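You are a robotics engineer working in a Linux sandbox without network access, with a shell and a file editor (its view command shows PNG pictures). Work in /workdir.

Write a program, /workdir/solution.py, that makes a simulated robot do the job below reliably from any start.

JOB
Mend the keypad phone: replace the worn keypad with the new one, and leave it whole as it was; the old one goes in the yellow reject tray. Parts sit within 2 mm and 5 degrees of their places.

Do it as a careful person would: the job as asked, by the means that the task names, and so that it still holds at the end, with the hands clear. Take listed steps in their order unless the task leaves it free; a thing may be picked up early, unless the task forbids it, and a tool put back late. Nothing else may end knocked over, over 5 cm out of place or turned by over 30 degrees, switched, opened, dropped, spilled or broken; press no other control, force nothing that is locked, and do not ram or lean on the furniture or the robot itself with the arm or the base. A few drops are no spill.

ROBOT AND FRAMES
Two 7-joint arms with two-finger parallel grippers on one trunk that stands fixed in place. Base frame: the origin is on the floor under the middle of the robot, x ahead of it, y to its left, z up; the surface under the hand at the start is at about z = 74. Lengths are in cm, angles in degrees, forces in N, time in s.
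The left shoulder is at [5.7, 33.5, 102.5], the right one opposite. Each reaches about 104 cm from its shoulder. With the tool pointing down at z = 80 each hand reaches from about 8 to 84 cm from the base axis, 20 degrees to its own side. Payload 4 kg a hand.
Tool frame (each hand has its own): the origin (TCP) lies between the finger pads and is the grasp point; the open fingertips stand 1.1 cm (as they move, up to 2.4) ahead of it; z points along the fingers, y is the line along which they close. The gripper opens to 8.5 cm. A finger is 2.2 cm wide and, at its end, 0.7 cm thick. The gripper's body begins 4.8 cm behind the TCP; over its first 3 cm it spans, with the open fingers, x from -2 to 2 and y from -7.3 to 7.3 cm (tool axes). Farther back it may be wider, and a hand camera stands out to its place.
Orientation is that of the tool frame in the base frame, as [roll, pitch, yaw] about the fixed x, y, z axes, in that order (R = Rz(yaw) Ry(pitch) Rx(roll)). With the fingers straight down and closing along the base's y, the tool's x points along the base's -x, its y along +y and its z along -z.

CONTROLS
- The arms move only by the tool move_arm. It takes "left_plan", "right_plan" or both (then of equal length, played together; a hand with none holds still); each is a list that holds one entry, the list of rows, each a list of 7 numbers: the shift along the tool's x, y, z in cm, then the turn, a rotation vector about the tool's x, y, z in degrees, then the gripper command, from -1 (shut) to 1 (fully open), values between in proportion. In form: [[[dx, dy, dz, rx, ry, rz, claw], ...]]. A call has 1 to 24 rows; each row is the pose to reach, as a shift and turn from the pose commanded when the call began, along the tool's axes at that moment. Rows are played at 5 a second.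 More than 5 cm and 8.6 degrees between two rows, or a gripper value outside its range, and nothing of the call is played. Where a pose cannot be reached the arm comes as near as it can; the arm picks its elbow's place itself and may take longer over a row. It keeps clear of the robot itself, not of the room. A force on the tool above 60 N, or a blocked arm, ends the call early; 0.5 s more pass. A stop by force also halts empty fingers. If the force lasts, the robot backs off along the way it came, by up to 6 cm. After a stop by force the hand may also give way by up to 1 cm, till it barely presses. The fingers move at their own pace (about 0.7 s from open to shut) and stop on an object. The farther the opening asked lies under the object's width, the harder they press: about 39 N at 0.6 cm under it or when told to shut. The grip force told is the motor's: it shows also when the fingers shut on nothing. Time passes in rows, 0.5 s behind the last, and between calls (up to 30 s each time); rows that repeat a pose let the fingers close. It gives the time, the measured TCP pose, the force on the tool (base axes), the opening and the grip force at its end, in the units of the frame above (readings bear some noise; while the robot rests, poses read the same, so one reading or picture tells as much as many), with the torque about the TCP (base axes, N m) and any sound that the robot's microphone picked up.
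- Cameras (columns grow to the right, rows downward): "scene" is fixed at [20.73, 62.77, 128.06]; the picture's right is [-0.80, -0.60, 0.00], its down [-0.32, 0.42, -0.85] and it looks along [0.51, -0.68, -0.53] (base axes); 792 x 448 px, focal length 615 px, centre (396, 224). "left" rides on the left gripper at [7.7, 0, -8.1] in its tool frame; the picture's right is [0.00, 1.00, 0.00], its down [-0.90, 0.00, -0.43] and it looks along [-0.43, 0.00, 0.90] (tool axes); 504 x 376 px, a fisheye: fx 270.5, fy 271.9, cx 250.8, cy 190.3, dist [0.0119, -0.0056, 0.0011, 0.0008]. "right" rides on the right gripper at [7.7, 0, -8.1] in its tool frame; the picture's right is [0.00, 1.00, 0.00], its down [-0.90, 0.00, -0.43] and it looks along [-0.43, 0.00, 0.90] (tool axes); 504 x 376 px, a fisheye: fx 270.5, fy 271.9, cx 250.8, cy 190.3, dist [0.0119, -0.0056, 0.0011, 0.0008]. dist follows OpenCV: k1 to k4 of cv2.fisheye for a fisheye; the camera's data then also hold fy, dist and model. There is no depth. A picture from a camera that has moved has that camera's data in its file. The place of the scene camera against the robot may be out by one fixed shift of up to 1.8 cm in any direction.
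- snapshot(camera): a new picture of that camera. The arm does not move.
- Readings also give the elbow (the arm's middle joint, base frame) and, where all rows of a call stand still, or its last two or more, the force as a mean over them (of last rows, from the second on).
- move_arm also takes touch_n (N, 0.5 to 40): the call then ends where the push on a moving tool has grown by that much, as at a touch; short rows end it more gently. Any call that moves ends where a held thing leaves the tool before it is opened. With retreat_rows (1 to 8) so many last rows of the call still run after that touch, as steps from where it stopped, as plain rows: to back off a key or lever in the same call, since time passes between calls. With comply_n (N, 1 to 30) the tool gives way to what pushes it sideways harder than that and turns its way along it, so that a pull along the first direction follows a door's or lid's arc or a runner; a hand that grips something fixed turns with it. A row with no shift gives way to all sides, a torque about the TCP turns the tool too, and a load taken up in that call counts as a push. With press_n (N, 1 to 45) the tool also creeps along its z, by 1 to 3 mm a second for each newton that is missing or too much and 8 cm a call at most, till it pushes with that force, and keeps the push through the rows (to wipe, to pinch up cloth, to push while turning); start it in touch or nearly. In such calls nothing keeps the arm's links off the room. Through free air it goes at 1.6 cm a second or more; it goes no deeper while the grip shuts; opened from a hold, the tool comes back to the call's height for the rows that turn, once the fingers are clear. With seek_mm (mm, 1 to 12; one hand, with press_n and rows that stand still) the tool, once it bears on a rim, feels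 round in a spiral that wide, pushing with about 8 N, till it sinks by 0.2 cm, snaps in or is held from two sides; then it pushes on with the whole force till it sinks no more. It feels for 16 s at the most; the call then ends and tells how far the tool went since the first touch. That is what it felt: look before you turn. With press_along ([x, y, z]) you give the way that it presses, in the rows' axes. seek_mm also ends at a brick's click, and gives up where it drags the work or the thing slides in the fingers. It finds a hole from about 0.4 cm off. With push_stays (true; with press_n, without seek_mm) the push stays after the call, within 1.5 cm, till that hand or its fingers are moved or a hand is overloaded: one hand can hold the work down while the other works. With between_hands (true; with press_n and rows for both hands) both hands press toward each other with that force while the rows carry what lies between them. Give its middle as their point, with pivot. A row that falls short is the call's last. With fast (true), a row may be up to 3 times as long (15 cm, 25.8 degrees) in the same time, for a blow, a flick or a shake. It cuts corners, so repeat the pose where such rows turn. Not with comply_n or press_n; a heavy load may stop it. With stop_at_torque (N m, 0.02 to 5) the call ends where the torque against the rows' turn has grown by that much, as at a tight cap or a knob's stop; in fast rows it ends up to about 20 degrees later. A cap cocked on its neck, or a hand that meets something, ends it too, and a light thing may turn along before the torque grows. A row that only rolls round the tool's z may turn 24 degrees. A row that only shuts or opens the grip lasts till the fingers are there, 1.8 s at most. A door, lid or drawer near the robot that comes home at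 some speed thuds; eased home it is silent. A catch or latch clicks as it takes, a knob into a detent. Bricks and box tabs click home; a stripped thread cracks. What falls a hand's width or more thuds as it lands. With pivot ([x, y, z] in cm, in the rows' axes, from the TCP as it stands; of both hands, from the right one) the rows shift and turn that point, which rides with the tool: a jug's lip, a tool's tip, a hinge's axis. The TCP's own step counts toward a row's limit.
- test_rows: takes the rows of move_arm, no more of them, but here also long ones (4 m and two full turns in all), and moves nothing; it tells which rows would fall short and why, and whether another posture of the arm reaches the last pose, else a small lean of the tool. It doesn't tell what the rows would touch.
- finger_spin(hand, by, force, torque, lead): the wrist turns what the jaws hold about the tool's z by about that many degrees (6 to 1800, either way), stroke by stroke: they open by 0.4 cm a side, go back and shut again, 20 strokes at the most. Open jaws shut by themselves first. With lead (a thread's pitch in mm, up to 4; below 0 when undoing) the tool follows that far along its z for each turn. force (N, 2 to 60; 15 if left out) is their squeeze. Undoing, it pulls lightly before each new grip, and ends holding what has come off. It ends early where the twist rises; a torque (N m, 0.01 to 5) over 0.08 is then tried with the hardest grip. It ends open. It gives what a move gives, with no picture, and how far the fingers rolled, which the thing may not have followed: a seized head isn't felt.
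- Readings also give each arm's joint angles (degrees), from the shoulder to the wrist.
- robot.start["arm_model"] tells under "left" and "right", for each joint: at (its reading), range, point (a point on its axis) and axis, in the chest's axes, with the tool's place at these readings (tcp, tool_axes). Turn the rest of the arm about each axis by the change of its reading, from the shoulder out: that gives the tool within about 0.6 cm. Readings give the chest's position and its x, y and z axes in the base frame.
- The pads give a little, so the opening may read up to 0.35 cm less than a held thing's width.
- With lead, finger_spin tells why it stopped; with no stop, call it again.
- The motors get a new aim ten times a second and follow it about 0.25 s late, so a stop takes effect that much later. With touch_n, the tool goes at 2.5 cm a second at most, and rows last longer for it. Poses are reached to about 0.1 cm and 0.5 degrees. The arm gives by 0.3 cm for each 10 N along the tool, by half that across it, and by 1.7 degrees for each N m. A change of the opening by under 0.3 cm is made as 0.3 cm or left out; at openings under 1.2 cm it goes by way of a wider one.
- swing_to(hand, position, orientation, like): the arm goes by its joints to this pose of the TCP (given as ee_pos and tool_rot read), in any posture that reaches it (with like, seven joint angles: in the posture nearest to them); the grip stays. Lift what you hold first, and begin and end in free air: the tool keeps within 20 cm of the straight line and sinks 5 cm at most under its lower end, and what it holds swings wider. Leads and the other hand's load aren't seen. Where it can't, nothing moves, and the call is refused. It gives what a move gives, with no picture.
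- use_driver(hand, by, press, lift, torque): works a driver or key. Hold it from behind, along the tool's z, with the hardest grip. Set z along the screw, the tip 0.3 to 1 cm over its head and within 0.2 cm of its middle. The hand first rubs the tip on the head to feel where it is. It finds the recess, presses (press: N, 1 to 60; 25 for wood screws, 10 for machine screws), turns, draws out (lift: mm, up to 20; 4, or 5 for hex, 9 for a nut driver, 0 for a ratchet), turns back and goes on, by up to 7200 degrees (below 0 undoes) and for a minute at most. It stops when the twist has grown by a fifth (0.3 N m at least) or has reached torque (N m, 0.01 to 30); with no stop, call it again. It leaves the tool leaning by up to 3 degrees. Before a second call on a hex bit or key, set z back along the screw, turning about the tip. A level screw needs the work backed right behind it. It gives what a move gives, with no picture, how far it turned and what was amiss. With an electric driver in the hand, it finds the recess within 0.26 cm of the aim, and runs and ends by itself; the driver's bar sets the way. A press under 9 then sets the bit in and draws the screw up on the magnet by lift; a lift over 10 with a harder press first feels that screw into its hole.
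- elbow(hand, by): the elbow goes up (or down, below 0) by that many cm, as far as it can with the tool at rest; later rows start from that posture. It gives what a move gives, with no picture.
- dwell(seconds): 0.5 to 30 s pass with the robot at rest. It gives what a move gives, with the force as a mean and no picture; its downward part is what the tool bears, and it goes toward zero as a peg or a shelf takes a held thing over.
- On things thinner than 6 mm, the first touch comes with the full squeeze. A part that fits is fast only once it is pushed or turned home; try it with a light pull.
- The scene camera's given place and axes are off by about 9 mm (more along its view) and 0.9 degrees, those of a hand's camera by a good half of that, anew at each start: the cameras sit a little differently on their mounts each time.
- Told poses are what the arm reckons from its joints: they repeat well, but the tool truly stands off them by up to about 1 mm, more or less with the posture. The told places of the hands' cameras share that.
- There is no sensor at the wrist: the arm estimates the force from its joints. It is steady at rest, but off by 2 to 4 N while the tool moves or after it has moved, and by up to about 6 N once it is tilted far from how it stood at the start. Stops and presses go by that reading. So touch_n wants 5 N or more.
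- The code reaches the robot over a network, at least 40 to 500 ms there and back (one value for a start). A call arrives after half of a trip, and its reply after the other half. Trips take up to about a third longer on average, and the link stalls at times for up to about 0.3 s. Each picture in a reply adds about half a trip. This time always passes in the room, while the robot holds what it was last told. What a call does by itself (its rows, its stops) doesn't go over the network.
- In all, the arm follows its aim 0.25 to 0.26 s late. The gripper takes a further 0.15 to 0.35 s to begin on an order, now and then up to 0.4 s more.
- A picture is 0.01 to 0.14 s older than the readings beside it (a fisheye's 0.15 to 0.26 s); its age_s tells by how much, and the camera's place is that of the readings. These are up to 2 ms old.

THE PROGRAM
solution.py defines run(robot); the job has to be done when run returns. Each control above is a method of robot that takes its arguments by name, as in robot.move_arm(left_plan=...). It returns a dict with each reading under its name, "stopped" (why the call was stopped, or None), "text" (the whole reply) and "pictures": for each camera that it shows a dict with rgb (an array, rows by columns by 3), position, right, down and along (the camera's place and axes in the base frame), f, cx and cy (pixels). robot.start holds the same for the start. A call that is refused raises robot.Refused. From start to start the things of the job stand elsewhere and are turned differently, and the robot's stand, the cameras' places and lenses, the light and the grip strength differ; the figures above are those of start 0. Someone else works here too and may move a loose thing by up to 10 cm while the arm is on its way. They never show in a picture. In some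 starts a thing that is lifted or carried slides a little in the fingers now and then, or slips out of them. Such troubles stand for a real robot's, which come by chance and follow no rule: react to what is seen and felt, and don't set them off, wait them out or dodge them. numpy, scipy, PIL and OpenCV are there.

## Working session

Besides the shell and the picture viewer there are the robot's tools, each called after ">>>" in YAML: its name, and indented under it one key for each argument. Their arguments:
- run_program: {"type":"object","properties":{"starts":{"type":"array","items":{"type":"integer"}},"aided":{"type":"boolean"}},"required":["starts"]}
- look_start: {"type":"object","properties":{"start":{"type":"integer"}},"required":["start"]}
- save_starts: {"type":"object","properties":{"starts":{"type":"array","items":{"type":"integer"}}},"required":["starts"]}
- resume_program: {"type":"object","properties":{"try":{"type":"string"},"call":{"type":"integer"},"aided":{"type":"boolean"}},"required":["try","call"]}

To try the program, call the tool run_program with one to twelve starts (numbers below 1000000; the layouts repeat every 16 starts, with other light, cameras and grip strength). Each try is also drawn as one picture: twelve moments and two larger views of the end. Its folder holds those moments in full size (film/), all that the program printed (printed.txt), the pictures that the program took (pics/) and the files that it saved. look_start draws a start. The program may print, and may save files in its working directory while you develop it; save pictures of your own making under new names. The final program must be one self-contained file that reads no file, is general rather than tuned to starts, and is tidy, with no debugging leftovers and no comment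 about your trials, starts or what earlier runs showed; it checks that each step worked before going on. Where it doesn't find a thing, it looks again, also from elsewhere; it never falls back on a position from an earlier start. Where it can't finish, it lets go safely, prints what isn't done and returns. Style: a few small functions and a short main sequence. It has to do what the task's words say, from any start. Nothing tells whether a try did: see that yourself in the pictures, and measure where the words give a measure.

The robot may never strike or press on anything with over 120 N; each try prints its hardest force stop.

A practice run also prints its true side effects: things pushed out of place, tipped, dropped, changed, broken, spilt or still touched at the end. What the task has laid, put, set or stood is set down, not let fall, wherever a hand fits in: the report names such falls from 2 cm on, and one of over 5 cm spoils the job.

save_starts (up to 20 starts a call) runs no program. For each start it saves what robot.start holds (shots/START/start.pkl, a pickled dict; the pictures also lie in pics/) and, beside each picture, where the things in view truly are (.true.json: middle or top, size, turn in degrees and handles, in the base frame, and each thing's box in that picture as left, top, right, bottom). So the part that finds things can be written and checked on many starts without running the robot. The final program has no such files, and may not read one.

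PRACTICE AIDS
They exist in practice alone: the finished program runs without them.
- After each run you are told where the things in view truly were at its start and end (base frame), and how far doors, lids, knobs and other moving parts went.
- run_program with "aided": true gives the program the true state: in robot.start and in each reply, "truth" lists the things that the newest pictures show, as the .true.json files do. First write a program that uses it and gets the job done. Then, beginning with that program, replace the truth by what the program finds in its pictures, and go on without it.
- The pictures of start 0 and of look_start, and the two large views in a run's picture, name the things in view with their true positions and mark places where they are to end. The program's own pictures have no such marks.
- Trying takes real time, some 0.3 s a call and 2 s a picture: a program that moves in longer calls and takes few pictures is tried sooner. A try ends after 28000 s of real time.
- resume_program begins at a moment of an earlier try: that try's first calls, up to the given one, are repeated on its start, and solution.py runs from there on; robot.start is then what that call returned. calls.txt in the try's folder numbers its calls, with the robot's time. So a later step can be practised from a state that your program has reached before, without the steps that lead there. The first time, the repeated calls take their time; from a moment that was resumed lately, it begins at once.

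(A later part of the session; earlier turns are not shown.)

```bash
cd /workdir && cat -n dev/core.py | sed -n 1,330p
```

```text
     1	"""Replaces the keypad of a phone that lies face down in a vice.
     2	
     3	Things are found by fitting edge models of them to the pictures of a hand camera.
     4	Lengths are in cm, angles in degrees, and poses are 4 x 4 matrices. A thing's own frame
     5	has its origin in its middle, x towards the phone's camera end and z up.
     6	"""
     7	from itertools import product
     8	
     9	import cv2
    10	import numpy as np
    11	from numpy.linalg import inv, norm
    12	from scipy.spatial.transform import Rotation
    13	
    14	
    15	class Setback(Exception):
    16	    """A step went wrong and has to be begun again."""
    17	
    18	
    19	class Stuck(Exception):
    20	    """The job cannot be finished."""
    21	
    22	
    23	# ---------------------------------------------------------------- geometry
    24	
    25	UP = np.array([0., 0., 1.])
    26	
    27	
    28	def rot(vector):
    29	    return Rotation.from_rotvec(vector, degrees=True).as_matrix()
    30	
    31	
    32	def rotvec(T):
    33	    return Rotation.from_matrix(T[:3, :3]).as_rotvec(degrees=True)
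    34	
    35	
    36	def pose(position, rotation=np.eye(3)):
    37	    T = np.eye(4)
    38	    T[:3, :3], T[:3, 3] = rotation, position
    39	    return T
    40	
    41	
    42	def nudged(T, step):
    43	    """T shifted by step[:3] and turned by step[3:], in its own axes."""
    44	    return T @ pose(step[:3], rot(step[3:]))
    45	
    46	
    47	def raised(T, height):
    48	    return pose(height * UP) @ T
    49	
    50	
    51	def apply(T, points):
    52	    return points @ T[:3, :3].T + T[:3, 3]
    53	
    54	
    55	def unit(vector):
    56	    return vector / (norm(vector, axis=-1, keepdims=True) + 1e-9)
    57	
    58	
    59	def angle(a, b):
    60	    return np.degrees(np.arccos(np.clip(unit(a) @ unit(b), -1, 1)))
    61	
    62	
    63	def heading(direction):
    64	    return np.degrees(np.arctan2(direction[1], direction[0]))
    65	
    66	
    67	def levelled(T):
    68	    return pose(T[:3, 3], rot(heading(T[:, 0]) * UP))
    69	
    70	
    71	def pointing(towards, lean=(0, 0, 0)):
    72	    """The tool pointing down with its camera on the side of a heading, then leaned by a rotation vector."""
    73	    return rot(lean) @ rot(towards * UP) @ np.diag([1, -1, -1])
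    74	
    75	
    76	def solve(residuals, damping, scale):
    77	    """Robust Gauss-Newton: the parameters, from zero, that make the residuals small."""
    78	    x = np.zeros(len(damping))
    79	    for _ in range(3):
    80	        r = residuals(x)
    81	        slope = np.stack([residuals(x + 1e-3 * e) - r for e in np.eye(len(x))], 1) / 1e-3
    82	        weighted = slope.T / (1 + (r / scale) ** 2)
    83	        x = x - np.linalg.solve(weighted @ slope + np.diag(damping), weighted @ r + damping * x)
    84	    return x
    85	
    86	
    87	# ---------------------------------------------------------------- the things
    88	
    89	CELL = .15  # size of a pixel in flattened pictures
    90	BLACK, WHITE, GREY, SLATE = (.1, .1, .12), (.9, .9, .9), (.6, .6, .63), (.45, .45, .48)
    91	RED, MAROON, GREEN, BLUE = (.7, .12, .1), (.3, .05, .05), (.12, .5, .27), (.25, .4, .8)
    92	GOLD, YELLOW, BROWN, MINT = (.8, .65, .15), (.85, .65, .15), (.65, .5, .23), (.5, .95, .55)
    93	
    94	
    95	def grid(half, cell, split=1):
    96	    counts = (2 * np.round(np.divide(half, cell * split)).astype(int) + 1) * split
    97	    return np.stack(np.meshgrid(*[(np.arange(n) - (n - 1) / 2) * cell for n in counts]), -1)
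    98	
    99	
   100	def slopes(image):
   101	    """Strength of the edges across and down an image, from 0 to 1."""
   102	    image = cv2.GaussianBlur(np.sqrt(np.maximum(image, 0)), (0, 0), .7)
   103	    return np.dstack([np.tanh(2.5 * cv2.sqrt(cv2.transform(cv2.Sobel(image, -1, *way) ** 2, np.ones((1, 3)))))
   104	                      for way in ((1, 0), (0, 1))])
   105	
   106	
   107	def rim(kind, a, b):
   108	    """Points round a disc or box of these half sizes, and the outward normals there."""
   109	    if kind == 'disc':
   110	        t = np.linspace(0, 2 * np.pi, max(8, int(15 * (a + b))), endpoint=False)
   111	        normals = np.c_[np.cos(t), np.sin(t)]
   112	        return normals * (a, b), normals
   113	    u, v = [np.linspace(-1, 1, 2 * max(2, int(7 * h)) + 1)[1::2] * max(.9 * h - .05, h / 2) for h in (a, b)]
   114	    points = [np.c_[u, 0 * u + b], np.c_[u, 0 * u - b], np.c_[0 * v + a, v], np.c_[0 * v - a, v]]
   115	    return np.vstack(points), np.repeat([(0, 1), (0, -1), (1, 0), (-1, 0)], [len(p) for p in points], 0)
   116	
   117	
   118	class Thing:
   119	    """What a thing looks like from above, and how it is held and seated.
   120	
   121	    shapes: rows of (kind, x, y, half x, half y, z, wall height, colour), the body first;
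   122	            the edges of a 'patch' are not measured
   123	    seat:   where its middle belongs, in the vice's frame
   124	    depth:  how far below its middle the fingertips may reach while it is seated
   125	    tint:   how far its colour may seem off, as an angle
   126	    ground: a colour that stands for its surroundings, if its outline is to be told by colour
   127	    soft:   whether the grip squeezes it visibly
   128	    """
   129	
   130	    def __init__(self, name, height, shapes, seat=(0, 0, 0), depth=0., tint=28, ground=np.nan, soft=False):
   131	        self.name, self.shapes, self.seat = name, shapes, pose(seat)
   132	        self.depth, self.tint, self.ground, self.soft = depth, tint, ground, soft
   133	        self.half, self.top, self.colour = np.array(shapes[0][3:5]), shapes[0][5], np.array(shapes[0][7])
   134	        self.corners = np.array(list(product((1, -1), repeat=3))) * [*self.half, height / 2]
   135	        edges = np.vstack([self.edges_of(k) for k, shape in enumerate(shapes) if shape[0] != 'patch'])
   136	        self.points, self.normals, self.contrast, self.wall, self.owner = np.hsplit(edges, [3, 6, 9, 10])
   137	        drawing = np.nan_to_num(self.paint(grid(self.half + .45, CELL / 3, 3)), nan=.35).astype(np.float32)
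   138	        self.template = slopes(cv2.resize(drawing, None, fx=1 / 3, fy=1 / 3, interpolation=cv2.INTER_AREA))
   139	        self.mean_colour = np.nanmean(self.paint(grid(self.half, .1)), (0, 1))
   140	
   141	    def paint(self, xy):
   142	        """The colours at these points."""
   143	        colours = np.full((*xy.shape[:-1], 3), self.ground)
   144	        for kind, x, y, a, b, _, _, colour in self.shapes:
   145	            offset = np.abs(xy - (x, y)) / (a, b)
   146	            colours[(norm(offset, axis=-1) if kind == 'disc' else offset.max(-1)) <= 1] = colour
   147	        return colours
   148	
   149	    def edges_of(self, index):
   150	        kind, x, y, a, b, z, wall, colour = self.shapes[index]
   151	        points, normals = rim(kind, a, b)
   152	        points, one = points + (x, y), np.ones(len(points))
   153	        inner, outer = self.paint(points - .03 * normals), self.paint(points + .03 * normals)
   154	        rows = np.c_[points, z * one, normals, 0 * one, unit(outer - inner), wall * one, index * one]
   155	        return rows[np.all(inner == colour, 1) & np.any(inner != outer, 1)]
   156	
   157	    def outline(self, eye):
   158	        """The edge points as seen from a place: the foot of each wall that faces it, else the top."""
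   159	        facing = np.sum((eye - self.points) * self.normals, 1, keepdims=True) > 0
   160	        return self.points - facing * self.wall * UP
   161	
   162	    def bottom(self, T):
   163	        return apply(T, self.corners)[:, 2].min()
   164	
   165	
   166	def keypad(name, colour):
   167	    keys = [('disc', -1.81 + .747 * i, y, .157, .157, .4, 0, BLACK) for i in range(4) for y in (-1.138, 0, 1.138)]
   168	    ring = [('disc', 1.53, 0, .565, .636, .4, 0, BLACK), ('disc', 1.53, 0, .413, .486, .4, 0, colour)]
   169	    return Thing(name, .8, [('box', 0, 0, 2.3, 2, .39, .35, colour), *ring, *keys],
   170	                 seat=(-2.875, 0, -.81), depth=.14, tint=11, soft=True)
   171	
   172	
   173	NEW_KEYPAD, WORN_KEYPAD = keypad('new keypad', WHITE), keypad('worn keypad', BROWN)
   174	SHELL = Thing('back shell', 1.6, depth=.6, shapes=[
   175	    ('box', 0, 0, 5.575, 2.394, .73, 1.6, RED),
   176	    ('box', 4.475, -1.1, .575, .55, .805, 0, BLACK), ('disc', 4.475, -1.1, .24, .24, .805, 0, BLUE),
   177	    *[('box', 2.161 + .3235 * i, .393, .07, .605, .8, 0, MAROON) for i in range(5)]])
   178	BATTERY = Thing('battery', .55, seat=(-1.4, 0, .28), depth=.33, shapes=[
   179	    ('box', 0, 0, 2.65, 1.7, .265, .54, GREY), ('box', 2.385, 0, .265, 1.71, .275, 0, BLACK),
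   180	    *[('box', 2.415, y, .176, .164, .275, 0, GOLD) for y in (-.508, 0, .508)],
   181	    ('patch', -.85, .85, 1.3, .17, .275, 0, SLATE), ('patch', -.4, .15, 1.7, .12, .275, 0, SLATE)])
   182	BOARD = Thing('circuit board', .8, depth=.47, shapes=[
   183	    ('box', 0, 0, 5.2, 2, 0, .33, GREEN), ('box', -1.695, 0, 1.314, 1.215, 0, 0, GREY),
   184	    ('patch', 2.9, .4, .8, .8, .3, 0, WHITE), ('disc', 2.895, .4, .678, .678, .34, 0, BLACK),
   185	    ('box', 4.49, -.995, .4, .4, .375, .34, BLACK),
   186	    ('patch', 1.35, 0, .12, 1.9, .2, 0, BLACK), ('patch', -4.2, 0, .12, 1.9, .2, 0, BLACK)])
   187	TRAY = Thing('reject tray', 2.2, [('box', 0, 0, 4.49, 4.01, .83, 1.58, YELLOW)], tint=14, ground=MINT)
   188	VICE = Thing('vice', 1.6, [  # its origin is the middle of the phone that it holds
   189	    ('box', 0, 0, 7.97, 3.97, -1.336, 1.35, GREY),
   190	    *[('box', x, 0, 1.21, 3.217, -.894, .31, BLACK) for x in (5.2, -5.2)],
   191	    ('patch', 0, 0, 5.55, 2.45, -.8, 0, BLACK)])
   192	FIXTURES = TRAY, VICE  # they stand upright and look the same from both ends
   193	
   194	BENCH = np.array([60., 0., 74.])  # the work surface in front of the robot
   195	LEVELS = (.6, 2.2, 3.8)           # heights above it at which things are sought
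   196	CLEAR = BENCH[2] + 4.7            # nothing on it stands higher than this
   197	
   198	
   199	# ---------------------------------------------------------------- seeing
   200	
   201	FREE = np.full(6, .01)                        # the damping of a fit's three shifts and three turns
   202	FLAT = np.array([.01, .01, .01, 1e4, 1e4, .01])
   203	STANDING = np.array([.01, .01, 1e6, 1e6, 1e6, .01])
   204	FULL_TURN, HALF_TURN = range(0, 360, 6), range(-90, 90, 6)
   205	
   206	
   207	class View:
   208	    """A picture of a hand's fisheye camera."""
   209	
   210	    def __init__(self, picture, tool, mount, opening):
   211	        self.lens, self.tool, self.mount, self.opening = picture, tool, mount, opening
   212	        self.image = picture['rgb'].astype(np.float32) / 255
   213	
   214	    def project(self, points, T):
   215	        lens, ahead = self.lens, apply(inv(self.tool @ self.mount) @ T, points)
   216	        off_axis = np.arctan2(norm(ahead[..., :2], axis=-1, keepdims=True), ahead[..., 2:])
   217	        radius = off_axis * np.polyval([*lens['dist'][::-1], 1], off_axis ** 2)
   218	        return unit(ahead[..., :2]) * radius * (lens['f'], lens['fy']) + (lens['cx'], lens['cy'])
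   219	
   220	    def sample(self, pixels):
   221	        return cv2.remap(self.image, pixels.astype(np.float32), None, cv2.INTER_CUBIC, borderMode=cv2.BORDER_REPLICATE)
   222	
   223	    def flatten(self, T, half):
   224	        """The xy plane of T as if seen straight from above."""
   225	        xy = grid(half, CELL / 2, 2)
   226	        image = self.sample(self.project(np.dstack([xy, 0 * xy[..., 0]]), T))
   227	        return cv2.resize(image, None, fx=.5, fy=.5, interpolation=cv2.INTER_AREA)
   228	
   229	    def edges(self, thing, T, reach):
   230	        """The picture's edges within so many pixels of the thing's: its points, their pixels, normals and numbers."""
   231	        points = thing.outline((inv(T) @ self.tool @ self.mount)[:3, 3])
   232	        pixels = self.project(points, T)
   233	        along = unit(self.project(points + .01 * np.cross(UP, thing.normals), T) - pixels)
   234	        across, steps = along[:, ::-1] * (-1, 1), np.arange(-reach - 1, reach + 1.01, .25)
   235	        lines = pixels[:, None] + steps[:, None] * across[:, None]
   236	        profile = sum(self.sample(lines + k * along[:, None]) for k in (-1, 0, 1)) / 3
   237	        change, steps = profile[:, 6:] - profile[:, :-6], steps[4:-4]
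   238	        expected = np.einsum('ijk,ik->ij', change, thing.contrast)
   239	        strength = np.where(np.isnan(expected), norm(change, axis=2), expected)
   240	        before, here, after = strength[:, :-2], strength[:, 1:-1], strength[:, 2:]
   241	        peaks = (here >= before) * (here > after) * here * np.exp(-(steps / reach) ** 2)
   242	        best = np.arange(len(points)), peaks.argmax(1)
   243	        offset = steps[best[1]] + (before - after)[best] / np.minimum((before - 2 * here + after)[best], -1e-6) / 8
   244	        x, y, _ = np.abs(apply(inv(self.tool) @ T, points)).T
   245	        good = ((x > 1.45) | (np.abs(y - self.opening / 2) > .2)) & (peaks[best] > 0)
   246	        good &= np.all((pixels > 3) & (pixels < np.array(self.image.shape[1::-1]) - 4), 1)
   247	        good &= here[best] > .015 + .06 * profile.mean((1, 2))
   248	        return points[good], (pixels + offset[:, None] * across)[good], across[good], np.flatnonzero(good)
   249	
   250	    def misfit(self, edges, T):
   251	        points, pixels, normals, _ = edges
   252	        return np.sum((self.project(points, T) - pixels) * normals, 1)
   253	
   254	
   255	def refine(view, thing, T, reaches, damping):
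   256	    """Pulls a pose onto the picture's edges. Returns the share of the thing's edges that then agree, and the pose."""
   257	    for reach in reaches:
   258	        edges = view.edges(thing, T, reach)
   259	        T = nudged(T, solve(lambda x: view.misfit(edges, nudged(T, x)), damping, reach / 5))
   260	    agrees = np.zeros(len(thing.points))
   261	    agrees[edges[3]] = np.abs(view.misfit(edges, T)) < .7
   262	    by_shape = np.mean([agrees[thing.owner[:, 0] == k].mean() for k in np.unique(thing.owner)])
   263	    return (by_shape + agrees.mean()) / 2, T
   264	
   265	
   266	def matches(view, thing, plane, radius, turns):
   267	    """For each turn in a plane, how well the thing's template matches at best, and the pose there."""
   268	    image = view.flatten(plane @ pose(thing.top * UP), [radius + norm(thing.half) + 1] * 2)
   269	    size, margin = np.array(thing.template.shape[1::-1]), int(radius / CELL)
   270	    for turn in turns:
   271	        R = rot(turn * UP)[:2, :2]
   272	        warp = np.c_[R, (len(image) - 1) / 2 - R @ (size // 2 + margin)]
   273	        turned = cv2.warpAffine(image, warp, size + 2 * margin, flags=cv2.INTER_LINEAR | cv2.WARP_INVERSE_MAP)
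   274	        colour = cv2.blur(turned, size - 8)[size[1] // 2:-(size[1] // 2), size[0] // 2:-(size[0] // 2)]
   275	        likeness = cv2.matchTemplate(slopes(turned), thing.template, cv2.TM_CCOEFF_NORMED)
   276	        _, score, _, at = cv2.minMaxLoc(likeness - angle(colour, thing.mean_colour) / 80)
   277	        yield score, nudged(plane, [*R @ np.subtract(at, margin) * CELL, 0, 0, 0, turn])
   278	
   279	
   280	def colour_error(view, thing, T):
   281	    xy = grid(thing.half - .3, .2)
   282	    seen = view.sample(view.project(np.dstack([xy, 0 * xy[..., 0] + thing.top]), T))
   283	    return angle(np.median(seen[np.all(thing.paint(xy) == thing.colour, -1)], 0) + .01, thing.colour)
   284	
   285	
   286	def best_matches(view, thing, planes, radius, turns):
   287	    found = [match for plane in planes for match in matches(view, thing, plane, radius, turns)]
   288	    return [T for _, T in sorted(found, key=lambda match: -match[0])[:6]]
   289	
   290	
   291	def confirm(view, thing, guesses, least=.6):
   292	    """The best fit from these guesses, or None. A fit tilts only where the edges clearly call for it."""
   293	    fits = []
   294	    for guess in guesses:
   295	        fits.append(refine(view, thing, guess, (12, 8, 5, 3, 2, 2), STANDING if thing is VICE else FLAT))
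   296	        if thing not in FIXTURES:
   297	            share, tilted = refine(view, thing, fits[-1][1], (5, 3, 2, 2), FREE)
   298	            fits.append((share - .04, tilted))
   299	    fits = [(share, T) for share, T in fits
   300	            if share > least and -3 < T[2, 3] - BENCH[2] < 8 and colour_error(view, thing, T) < thing.tint]
   301	    return max(fits, key=lambda fit: fit[0])[1] if fits else None
   302	
   303	
   304	def find(view, thing, near, radius):
   305	    """The pose of a thing that lies, or else leans, within a radius of a pose; None if it is not seen."""
   306	    heights = [near[2, 3]] if thing is VICE else BENCH[2] + np.array(LEVELS)
   307	    planes = [raised(levelled(near), z - near[2, 3]) for z in heights]
   308	    guesses = best_matches(view, thing, planes, radius, HALF_TURN if thing in FIXTURES else FULL_TURN)
   309	    found = confirm(view, thing, [near, *guesses])
   310	    if found is None and thing not in FIXTURES:
   311	        tilts = [rot(turn * UP) @ rot([tilt, 0, 0]) for tilt in (22, 50) for turn in range(0, 360, 45)]
   312	        planes = [pose(T[:3, 3], R) for T in guesses[:2] for R in tilts]
   313	        found = confirm(view, thing, best_matches(view, thing, planes, 3, FULL_TURN))
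   314	    return found
   315	
   316	
   317	def track(view, thing, T):
   318	    """The pose of a thing that is expected close to T; None if it is not there."""
   319	    return confirm(view, thing, [T, *best_matches(view, thing, [T], 2, range(-15, 16, 5))[:2]], least=.45)
   320	
   321	
   322	# ---------------------------------------------------------------- moving
   323	
   324	OPEN = 8.5     # the gripper's widest opening
   325	REACH = 72.8   # from the shoulder to the wrist
   326	WRIST = 31     # from the wrist to the TCP
   327	
   328	
   329	def fingertips(opening):
   330	    """How far the fingertips stand ahead of the TCP; they swing forward as they close."""
```

```bash
cd /workdir && cat -n dev/core.py | sed -n 330,700p
```

```text
   330	    """How far the fingertips stand ahead of the TCP; they swing forward as they close."""
   331	    return np.sqrt(5.749 ** 2 - (opening / 2 - .55) ** 2) - 3.3
   332	
   333	
   334	class Hand:
   335	    """An arm with its camera. seen: where it last saw each thing; part and hold: what it holds, and how."""
   336	
   337	    def __init__(self, robot, side):
   338	        self.robot, self.side, self.sign, self.reply = robot, side, 1 if side == 'left' else -1, robot.start
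   339	        self.shoulder = np.add(robot.start['chest position'], robot.start['arm_model'][side]['point'][1])
   340	        camera = robot.start['pictures'][side]
   341	        axes = np.transpose([camera['right'], camera['down'], camera['along']])
   342	        self.mount = inv(self.pose) @ pose(camera['position'], axes)
   343	        self.opening, self.seen, self.part, self.hold = OPEN, {}, None, None
   344	
   345	    @property
   346	    def pose(self):
   347	        rotation = Rotation.from_euler('xyz', self.reply[self.side + '_tool_rot'], degrees=True)
   348	        return pose(self.reply[self.side + '_ee_pos'], rotation.as_matrix())
   349	
   350	    @property
   351	    def width(self):
   352	        return self.reply[self.side + '_gripper_width']
   353	
   354	    def stretch(self, T):
   355	        return norm(T[:3, 3] - WRIST * T[:3, 2] - self.shoulder)
   356	
   357	    def wound(self, towards):
   358	        """A heading as the wrist has to wind to it, so that no turn passes its stop."""
   359	        return (towards + 30 * self.sign + 180) % 360 - 180 - 30 * self.sign
   360	
   361	    def can_face(self, towards):
   362	        return -190 < self.sign * self.wound(towards) < 125
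   363	
   364	    def attitude(self, T):
   365	        """The heading and lean that make up the orientation of T."""
   366	        lean = unit(np.cross(T[:3, 2], UP)) * angle(T[:3, 2], -UP)
   367	        return np.array([self.wound(heading(rot(-lean) @ T[:3, 0])), *lean])
   368	
   369	    def over(self, point, towards, ahead=0.):
   370	        """A tool pose with a point so far ahead of the TCP, leaning outwards no more than the reach demands."""
   371	        axis = unit(np.cross(point - self.shoulder, UP))
   372	        poses = [pose(point, pointing(towards, lean * axis)) @ pose(-ahead * UP) for lean in range(0, 52, 2)]
   373	        return next((T for T in poses if self.stretch(raised(T, 4)) < REACH), poses[-1])
   374	
   375	    def play(self, poses, **options):
   376	        steps = [inv(self.pose) @ T for T in poses]
   377	        rows = [[*step[:3, 3].tolist(), *rotvec(step).tolist(), 2 * self.opening / OPEN - 1] for step in steps]
   378	        self.reply = self.robot.move_arm(**{self.side + '_plan': [rows]}, **options)
   379	        if self.part and ('left the tool' in (self.reply['stopped'] or '') or self.width < self.opening + .3):
   380	            part, self.part = self.part, None
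   381	            self.seen[part] = levelled(self.pose @ self.hold)
   382	            raise Setback(f'the {part.name} slipped out')
   383	        if self.reply['stopped'] and not options:
   384	            raise Setback(self.reply['stopped'])
   385	
   386	    def move(self, goal, step=3., **options):
   387	        """Goes straight to a pose."""
   388	        a, b = [np.r_[T[:3, 3], self.attitude(T)] for T in (self.pose, goal)]
   389	        count = int(max(norm((b - a)[:3]) / step, (abs(b - a)[3] + norm((b - a)[4:])) / 8)) + 1
   390	        way = [pose(p[:3], pointing(p[3], p[4:])) for p in np.linspace(a, b, count + 1)[1:]]
   391	        for first in range(0, count, 22):
   392	            rows = way[first:first + 22]
   393	            self.play(rows + rows[-1:], **options)
   394	            if self.reply['stopped']:
   395	                break
   396	
   397	    def cleared(self, T):
   398	        """T, raised where need be so that the fingers and their load pass over everything."""
   399	        lowest = self.part.bottom(T @ self.hold) if self.part else T[2, 3] - 3.5
   400	        return raised(T, max(0, CLEAR - lowest))
   401	
   402	    def travel(self, goal):
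   403	        """Rises clear, then goes to a pose, or as near above it as is clear."""
   404	        for T in (self.cleared(self.pose), self.cleared(goal)):
   405	            if np.abs(T - self.pose).max() > .05:
   406	                self.move(T)
   407	
   408	    def touch_down(self, goal, start=.7):
   409	        """Sinks gently onto a pose from so far above it. Returns how far above it something was touched."""
   410	        self.move(raised(goal, start), step=.4, touch_n=8)
   411	        if not self.reply['stopped']:
   412	            self.move(raised(goal, -.3), step=.08, touch_n=6)
   413	        return self.pose[2, 3] - goal[2, 3]
   414	
   415	    def grip(self, opening):
   416	        self.opening = opening
   417	        self.play([self.pose] * 3)
   418	
   419	    def release(self):
   420	        part, self.part = self.part, None
   421	        self.seen[part] = levelled(self.pose @ self.hold)
   422	        self.grip(self.width + .8)
   423	
   424	    def look(self):
   425	        picture, mount = self.robot.snapshot(camera=self.side)['pictures'][self.side], self.mount
   426	        return View(picture, self.pose, mount, self.width)
   427	
   428	    def look_from(self, point, towards):
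   429	        self.opening = OPEN
   430	        self.travel(self.over(point, towards if self.can_face(towards) else towards + 180))
   431	        return self.look()
   432	
   433	    def go_home(self):
   434	        """Out of the way at its own side, with the elbow up and the wrist unwound."""
   435	        self.reply = self.robot.swing_to(hand=self.side, position=[42, 42 * self.sign, 102],
   436	                                         orientation=[180, 0, 180], like=[-10, 30, -45, 80, 20, 80, 145])
   437	
   438	
   439	# ---------------------------------------------------------------- finding things
   440	
   441	LOOKOUTS = ((-4, 0, 180), (-4, 14, 180), (-4, -14, 180), (-18, 0, 180), (-6, 6, -90), (-6, -6, 90))  # x, y, heading
   442	
   443	
   444	def search(hand, thing, near, lookouts=LOOKOUTS):
   445	    """Looks for a thing from high above, from one place after another."""
   446	    for x, y, towards in lookouts:
   447	        middle = pose([x, y, 0]) @ near
   448	        found = find(hand.look_from(np.r_[middle[:2, 3], BENCH[2] + 21], towards), thing, middle, 22)
   449	        if found is not None:
   450	            return found
   451	    raise Stuck(f'the {thing.name} is nowhere to be seen')
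   452	
   453	
   454	def locate(hand, thing):
   455	    """Measures a thing from close by, after searching for it if it is not where it was last seen."""
   456	    for attempt, turn in enumerate((0, 0, 180, 30, 90, -30, 0, 150)):
   457	        guess = hand.seen[thing]
   458	        view = hand.look_from(guess[:3, 3] + 5 * UP, heading(guess[:, 0]) + turn)
   459	        found = find(view, thing, guess, 10)
   460	        if found is not None and norm((found - guess)[:3, 3]) < 3:
   461	            hand.seen[thing] = found
   462	            return found
   463	        if found is None:
   464	            found = search(hand, thing, guess, np.roll(LOOKOUTS, -attempt, 0))
   465	        hand.seen[thing] = found
   466	    raise Stuck(f'the {thing.name} cannot be made out from close by')
   467	
   468	
   469	def touch_phone(hand, phone):
   470	    """Sets the shut fingertips on the back of the phone, and returns their height there."""
   471	    hand.opening = 0
   472	    tool = hand.over(phone[:3, 3] + SHELL.corners[0, 2] * UP, heading(phone[:, 0]), fingertips(0))
   473	    hand.travel(tool)
   474	    hand.touch_down(raised(tool, -1), start=2.5)
   475	    if not hand.reply['stopped']:
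   476	        raise Stuck('the phone is not felt where it is seen')
   477	    return apply(hand.pose, np.array([[x, 0, fingertips(0) - .05] for x in (1.1, -1.1)]))[:, 2].min()
   478	
   479	
   480	def calibrate(hand):
   481	    """Finds the phone, and the camera's true place on the hand, from views all round and one touch."""
   482	    phone = levelled(locate(hand, SHELL))
   483	    sightings = []
   484	    for towards in hand.sign * np.linspace(-165, 105, 6):
   485	        view = hand.look_from(phone[:3, 3] + rot(-towards * UP) @ (3, 0, 6), towards)
   486	        found = track(view, SHELL, phone)
   487	        if found is not None:
   488	            sightings.append((view, view.edges(SHELL, found, 2)))
   489	    if len(sightings) < 3:
   490	        raise Stuck('the phone cannot be made out from all sides')
   491	    views = [view for view, _ in sightings]
   492	
   493	    def misfits(x):
   494	        for view in views:
   495	            view.mount = nudged(hand.mount, x[:6])
   496	        return np.concatenate([view.misfit(edges, nudged(phone, x[6:])) for view, edges in sightings])
   497	
   498	    phone = levelled(phone)
   499	    phone[2, 3] = touch_phone(hand, phone) - SHELL.corners[0, 2]
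   500	    for scale, reach in ((100, 4), (1, 3), (.6, 2), (.4, 2)):
   501	        x = solve(misfits, np.r_[np.ones(6), .01, .01, 1e8, 1e8, 1e8, .01], scale)
   502	        misfits(x)
   503	        hand.mount, phone = views[0].mount, nudged(phone, x[6:])
   504	        sightings = [(view, view.edges(thing, phone, reach)) for view in views for thing in (SHELL, VICE)]
   505	    hand.seen.update({thing: phone @ thing.seat for thing in (VICE, SHELL, BATTERY, BOARD, WORN_KEYPAD)})
   506	
   507	
   508	# ---------------------------------------------------------------- handling parts
   509	
   510	GRIPS = ((0, 0), (180, 0), (90, 0), (270, 0), (0, .5), (0, -.5), (180, .5), (180, -.5))  # turn, shift along the part
   511	SPOTS = ((-14, 13), (-14, -13), (-14, 0), (-23, 0), (-23, 13), (-23, -13))              # from the phone
   512	
   513	
   514	def seat_of(hand, part):
   515	    return hand.seen[VICE] @ part.seat
   516	
   517	
   518	def suits_seat(hand, part, hold, slack=0.):
   519	    """Whether a part held like this can be brought onto its seat."""
   520	    tool = seat_of(hand, part) @ inv(hold)
   521	    return (abs(hold[1, 1]) > .99 and angle(tool[:3, 2], -UP) < 11 + 5 * slack
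   522	            and hand.stretch(raised(tool, 3)) < REACH + slack)
   523	
   524	
   525	def grasps(hand, part, goal):
   526	    """The ways to take a part where it was last seen, as (tool pose, width), the best first."""
   527	    place, options = hand.seen[part], []
   528	    for rank, (turn, shift) in enumerate(GRIPS):
   529	        width = 2 * part.half[0 if turn % 180 else 1]
   530	        frame = nudged(place, [shift * part.half[0], 0, 0, 0, 0, turn])
   531	        forward = unit(np.cross(frame[:3, 1], UP))
   532	        upright = np.c_[forward, -frame[:3, 1], np.cross(frame[:3, 1], forward)]
   533	        leans = []
   534	        for lean in range(-40, 41, 2):
   535	            tips = frame[:3, 3] + (min(.15, abs(lean) / 52) - part.depth) * UP
   536	            tool = pose(tips, upright @ rot([0, lean, 0])) @ pose(-fingertips(width) * UP)
   537	            if hand.stretch(raised(tool, 4)) < REACH:
   538	                unsuited = goal is VICE and not suits_seat(hand, part, inv(tool) @ place)
   539	                leans.append((angle(tool[:3, 2], -UP) + 3 * rank + 20 * unsuited, tool, width))
   540	        if leans and width < OPEN - 2 and hand.can_face(heading(forward)):
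   541	            options.append(min(leans, key=lambda option: option[0]))
   542	    return [option[1:] for option in sorted(options, key=lambda option: option[0])]
   543	
   544	
   545	def pick(hand, part, goal):
   546	    for tool, width in grasps(hand, part, goal):
   547	        hand.opening = width + .5
   548	        hand.travel(tool @ pose(-2 * UP))
   549	        hand.move(tool @ pose(-1.2 * UP), step=.5, touch_n=8)
   550	        if not hand.reply['stopped']:
   551	            hand.move(tool, step=.3, touch_n=8)
   552	        if hand.pose[2, 3] - tool[2, 3] < .35:
   553	            hand.grip(width - 1)
   554	            if abs(hand.width - width) > .4:
   555	                hand.grip(width + 1)
   556	                raise Setback(f'the fingers missed the {part.name}')
   557	            hand.part, hand.hold, hand.span = part, inv(hand.pose) @ hand.seen[part], width
   558	            hand.hold[1, 3] = 0
   559	            hand.move(raised(hand.pose, 1.2), step=.3)
   560	            return
   561	    raise Setback(f'the fingers cannot get at the {part.name}')
   562	
   563	
   564	def check_hold(hand):
   565	    """Measures how the part lies in the fingers now."""
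   566	    view = hand.look()
   567	    if hand.part.soft:
   568	        view.mount = np.diag([1, 1 / (hand.width / hand.span + .004), 1, 1]) @ view.mount
   569	    found = track(view, hand.part, hand.pose @ hand.hold)
   570	    if found is not None:
   571	        hand.hold = inv(hand.pose) @ found
   572	
   573	
   574	def put_down(hand, point, towards):
   575	    """Lowers the held part onto a point, as level as the reach allows. Returns whether it got down there."""
   576	    def tool():
   577	        level = hand.over(point, towards)
   578	        if angle(level[:3, 2], -UP) < 1:
   579	            level = level @ pose([0, 0, 0], rot([0, np.clip(np.degrees(np.arcsin(hand.hold[0, 2])), -20, 20), 0]))
   580	        part = level @ hand.hold
   581	        return pose(point - [*part[:2, 3], hand.part.bottom(part)]) @ level
   582	
   583	    hand.travel(tool())
   584	    check_hold(hand)
   585	    return hand.touch_down(tool()) < .4
   586	
   587	
   588	def set_aside(hand):
   589	    phone = hand.seen[VICE]
   590	    others = [T[:2, 3] for thing, T in hand.seen.items() if thing is not hand.part]
   591	    towards = heading(phone[:, 0]) - heading((hand.hold[:, 0] * (1, -1, 1, 1)))
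   592	    for spot in phone[:2, 3] + np.array(SPOTS) * (1, hand.sign):
   593	        if min(norm(others - spot, axis=1)) > 8.5 and put_down(hand, np.r_[spot, BENCH[2]], towards):
   594	            return hand.release()
   595	    raise Stuck(f'there is no room to put the {hand.part.name} down')
   596	
   597	
   598	def discard(hand):
   599	    """Lays the held part in the tray. Returns False if the tray is no longer in sight."""
   600	    point = hand.seen[TRAY][:3, 3]
   601	    outwards = unit((point - hand.shoulder) * (1, 1, 0))
   602	    hand.travel(hand.over(point - 5 * outwards + 3 * UP, heading(outwards)))
   603	    tray = track(hand.look(), TRAY, hand.seen[TRAY])
   604	    if tray is None:
   605	        return False
   606	    hand.seen[TRAY] = tray
   607	    if not put_down(hand, tray[:3, 3] - .7 * UP, heading(tray[:3, 3] - hand.shoulder)):
   608	        return False
   609	    hand.release()
   610	    return True
   611	
   612	
   613	def insert(hand):
   614	    """Sets the held part on its seat. Returns False if it is not held well for that."""
   615	    part, seat = hand.part, seat_of(hand, hand.part)
   616	    if not suits_seat(hand, part, hand.hold, .4):
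   617	        return False
   618	    hand.travel(seat @ inv(hand.hold))
   619	    check_hold(hand)
   620	    if not suits_seat(hand, part, hand.hold, .4):
   621	        return False
   622	    tool = seat @ inv(hand.hold)
   623	    hand.move(raised(tool, 1.5))
   624	    gap = hand.touch_down(tool, start=.9)
   625	    if gap > .17:
   626	        hand.play([hand.pose] * 3, press_n=8, seek_mm=2)
   627	    hand.release()
   628	    return True
   629	
   630	
   631	def arrived(hand, part, goal):
   632	    """Whether a part, as last seen, is on its seat in the vice, in the tray, or (with no goal) aside."""
   633	    place = hand.seen[part]
   634	    if goal is VICE:
   635	        error = inv(seat_of(hand, part)) @ place
   636	        return norm(error[:3, 3]) < (.33 if part is SHELL else .17) and norm(rotvec(error)) < 2.5
   637	    if goal is TRAY:
   638	        x, y, z = (inv(hand.seen[TRAY]) @ place)[:3, 3]
   639	        return abs(x) < 3 and abs(y) < 2.5 and z < .6 and angle(place[:3, 2], UP) < 10
   640	    return part.bottom(place) < BENCH[2] + 1 and angle(place[:3, 2], UP) < 4
   641	
   642	
   643	def let_go(hand):
   644	    """Sets whatever is still held down where it is."""
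   645	    if hand.part:
   646	        hand.touch_down(raised(hand.pose, BENCH[2] - hand.part.bottom(hand.pose @ hand.hold)))
   647	        hand.release()
   648	
   649	
   650	def transfer(hand, part, goal):
   651	    """Takes a part to its goal, over again until it is seen to be there."""
   652	    for _ in range(10):
   653	        try:
   654	            let_go(hand)
   655	            if goal:
   656	                locate(hand, goal)
   657	            locate(hand, part)
   658	            if arrived(hand, part, goal):
   659	                return
   660	            pick(hand, part, goal)
   661	            if not (goal is VICE and insert(hand) or goal is TRAY and discard(hand)):
   662	                set_aside(hand)
   663	        except Setback as setback:
   664	            print(f'Starting over: {setback}.')
   665	    raise Stuck(f'the {part.name} does not get there')
   666	
   667	
   668	def snap_shut(hand):
   669	    """Presses the back shell until it is heard to snap home."""
   670	    phone = hand.seen[VICE]
   671	    for force in (28, 40):
   672	        touch_phone(hand, phone)
   673	        hand.play([hand.pose] * 8, press_n=force)
   674	        if 'snap' in hand.reply['text']:
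   675	            return
   676	    raise Stuck('the back shell does not snap home')
   677	
   678	
   679	def prepare(left, right):
   680	    """Finds the phone and returns the hand that is nearer to it, ready for the work."""
   681	    right.go_home()
   682	    left.go_home()
   683	    phone = search(left, SHELL, pose(BENCH))
   684	    hand = left if phone[1, 3] > 0 else right
   685	    if hand is right:
   686	        left.go_home()
   687	    hand.seen[SHELL] = phone
   688	    calibrate(hand)
   689	    for thing in (NEW_KEYPAD, TRAY):
   690	        hand.seen[thing] = search(hand, thing, hand.seen[VICE])
   691	    return hand
   692	
   693	
   694	STEPS = [(SHELL, None), (BATTERY, None), (BOARD, None), (WORN_KEYPAD, TRAY),
   695	         (NEW_KEYPAD, VICE), (BOARD, VICE), (BATTERY, VICE), (SHELL, VICE)]
   696	
   697	
   698	def run(robot):
   699	    hands = Hand(robot, 'left'), Hand(robot, 'right')
   700	    try:
```

```bash
cd /workdir && cat dev/wrap.py; cat dev/build.sh; cat dev/sum.py; cat dev/ed.py; ls dev; ls runs | tail -20
```

```text
# ================================================================ DEVELOPMENT WRAPPER (not part of the final program)
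import builtins, pickle, time, traceback
np.set_printoptions(precision=2, suppress=True, linewidth=220)
_log = open('log.txt', 'w'); _S = dict(t=0, truth={}, calls=0, pics=[], stage='', hand=None)
_NAMES = {'battery': 'slim battery', 'reject tray': 'yellow reject tray', 'vice': 'phone vice'}
def log(*a): builtins.print('%6.1f #%d' % (_S['t'], _S['calls']), *a, file=_log, flush=True)
def print(*a): log('PRINT', *a); builtins.print(*a)
class _Proxy:
    def __init__(s, r): s.r, s.start, s.Refused, s.j = r, r.start, r.Refused, {}
    def __getattr__(s, name):
        def call(**kw):
            if name == 'move_arm' and 'FAULT' in globals(): kw = FAULT(s, kw) or kw
            r = getattr(s.r, name)(**kw); _S['calls'] += 1; _S['t'] = r.get('t', _S['t'])
            if 'truth' in r and name == 'snapshot': _S['truth'] = {t['name']: t for t in r['truth']}
            ex = [l for l in r['text'].split('\n') if any(k in l for k in ('heard', 'reach', 'left the tool', 'short', 'seek', 'first touch'))]
            if ex and name != 'snapshot': log('   !!', ex)
            if r.get('stopped') and 'touch_n' not in kw: log('   !! stopped', r['stopped'])
            for side in ('left', 'right'):
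                if side + '_joint angles' in r: s.j.setdefault(side, []).append(r[side + '_joint angles'])
            return r
        return call
def _truth(thing):
    t = _S['truth'].get(_NAMES.get(thing.name, thing.name))
    return t and '%s %s %s' % (t['centre'], t['yaw'], t['tilt'])
def _desc(T): return None if T is None else '%s yaw %.1f tilt %.1f' % (T[:3, 3], heading(T[:, 0]), angle(T[:3, 2], UP))
def _spy(owner, name, after):
    f = getattr(owner, name) if owner else globals()[name]
    def g(*a, **k):
        r = f(*a, **k); after(r, *a, **k); return r
    setattr(owner, name, g) if owner else globals().__setitem__(name, g)
_Q = []
_spy(None, 'refine', lambda r, *a: _Q.append(r))
def _q(T):
    q = next((s for s, U in _Q if U is T), max([s for s, _ in _Q] or [0])); _Q.clear(); return 'q %.2f' % q
def _seen(kind):
    def after(r, view, thing, *a):
        log('  ', kind, thing.name, _desc(r), _q(r), '| true', _truth(thing), '| pic', len(_S['pics']) - 1)
        _S['pics'][-1]['jobs'].append((kind, thing.name, a, r, view.mount))
    return after
_spy(None, 'find', _seen('find')); _spy(None, 'track', _seen('track'))
_spy(Hand, 'look', lambda v, h: _S['pics'].append(dict(pic=v.lens, tool=v.tool, mount=v.mount, w=v.opening, truth=_S['truth'], t=_S['t'], jobs=[], side=h.side)))
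_spy(Hand, 'touch_down', lambda r, h, goal, **k: log('   touch_down gap %.2f' % r, 'xy err', (h.pose - goal)[:2, 3], h.reply[h.side + '_ft_force'], 'lean %.0f' % angle(goal[:3, 2], -UP), 'stretch %.1f' % h.stretch(goal), 'stopped' if h.reply['stopped'] else 'free'))
_spy(Hand, 'release', lambda r, h: log('   release at', h.pose[:3, 3]))
_spy(None, 'calibrate', lambda r, h: log('calibrated', h.side, h.mount[:3, 3], h.mount[:3, 2], _desc(h.seen[VICE])))
_spy(None, 'pick', lambda r, h, p, g: log('PICK', p.name, 'w', h.width, 'hold', h.hold[:3, 3], rotvec(h.hold @ np.diag([1, -1, -1, 1])), 'stretch %.1f' % h.stretch(h.pose)))
def _arr(r, h, p, g):
    if g is VICE and norm((h.seen[p] - seat_of(h, p))[:3, 3]) < 2:
        e = inv(seat_of(h, p)) @ h.seen[p]; log('SEAT', p.name, r, e[:3, 3], rotvec(e))
    elif r: log('DONE', p.name)
_spy(None, 'arrived', _arr)
_ch = check_hold
def check_hold(h):
    a = h.hold; r = _ch(h); d = inv(a) @ h.hold; log('   hold', h.part.name, r, d[:3, 3], rotvec(d), 'w', h.width); return r
_ini = Hand.__init__
def _init(h, *a): _ini(h, *a); _S[h.side] = h
Hand.__init__ = _init
_run = run
def run(robot):
    p = _Proxy(robot); t0 = time.process_time()
    try: (MAIN if 'MAIN' in globals() else _run)(p)
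    except Exception: log('EXC', traceback.format_exc())
    for side, j in p.j.items(): log('joints', side, np.min(j, 0), np.max(j, 0))
    log('END cpu %.0f pics %d' % (time.process_time() - t0, len(_S['pics'])))
    pickle.dump(_S['pics'], open('pics.pkl', 'wb'))
_spy(Hand, 'grip', lambda r, h, w: log('   grip', round(w, 2), '->', h.width, h.reply[h.side + '_finger_force'], h.reply[h.side + '_ft_force'], 'z %.2f' % h.pose[2, 3]))
#!/bin/bash
# build.sh [extra files...]  -> dev solution.py
cd /workdir/dev && cat core.py wrap.py "$@" > ../solution.py
import sys, re, glob
for d in sorted(glob.glob(f'/workdir/runs/{sys.argv[1]}*')):
    L = open(d + '/log.txt').read().split('\n'); print('==', d.split('/')[-1])
    last = ''
    for i, l in enumerate(L):
        if 'SEAT' in l:
            k = max([j for j in range(i) if 'touch_down' in L[j]] or [0]); s = [L[j].split('touch: ')[-1][:-2] for j in range(k, i) if 'first touch' in L[j]]
            print(l[:100], '|', re.sub(r'.*touch_down ', '', L[k])[:36], s or '', '|', L[i - 1].split('| true')[-1].split('|')[0])
        elif any(k in l for k in ('PRINT', 'EXC', 'None q', 'reach', 'short', 'END', 'Error', 'FAULT')) or 'calibrated' in l and '-v' in sys.argv: print(l[:170])
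class Ed:
    def __init__(s, f='/workdir/dev/core.py'): s.f = f; s.s = open(f).read()
    def __call__(s, a, b):
        assert s.s.count(a) == 1, (s.s.count(a), a)
        s.s = s.s.replace(a, b); open(s.f, 'w').write(s.s)
    def between(s, a, b, new):
        i = s.s.index(a); j = s.s.index(b, i + 1) if b else len(s.s)
        s.s = s.s[:i] + new + s.s[j:]; open(s.f, 'w').write(s.s)
rep = Ed()
aided1.py
aided2.py
base.py
base2.py
build.sh
bundle.pkl
bundle.py
core.py
cshow.py
data.py
e1.py
e2.py
e3.py
e4.py
e5.py
e6.py
e7.py
ed.py
ev1.py
ev2.py
ev3.py
ev4.py
ev5.py
ev5_0.pkl
ev5_1.pkl
ev5b.py
ev6.py
ev7.py
ev7_0.pkl
ev7_1.pkl
ev7b.py
mont.py
show.py
sum.py
vis.py
wrap.py
019_start13
019_start14
019_start15
019_start16
019_start17
019_start22
019_start3
019_start7
019_start8
019_start9
020_start0
020_start1
021_start0
021_start1
021_start11
021_start6
022_start0
022_start1
022_start11
022_start6
```

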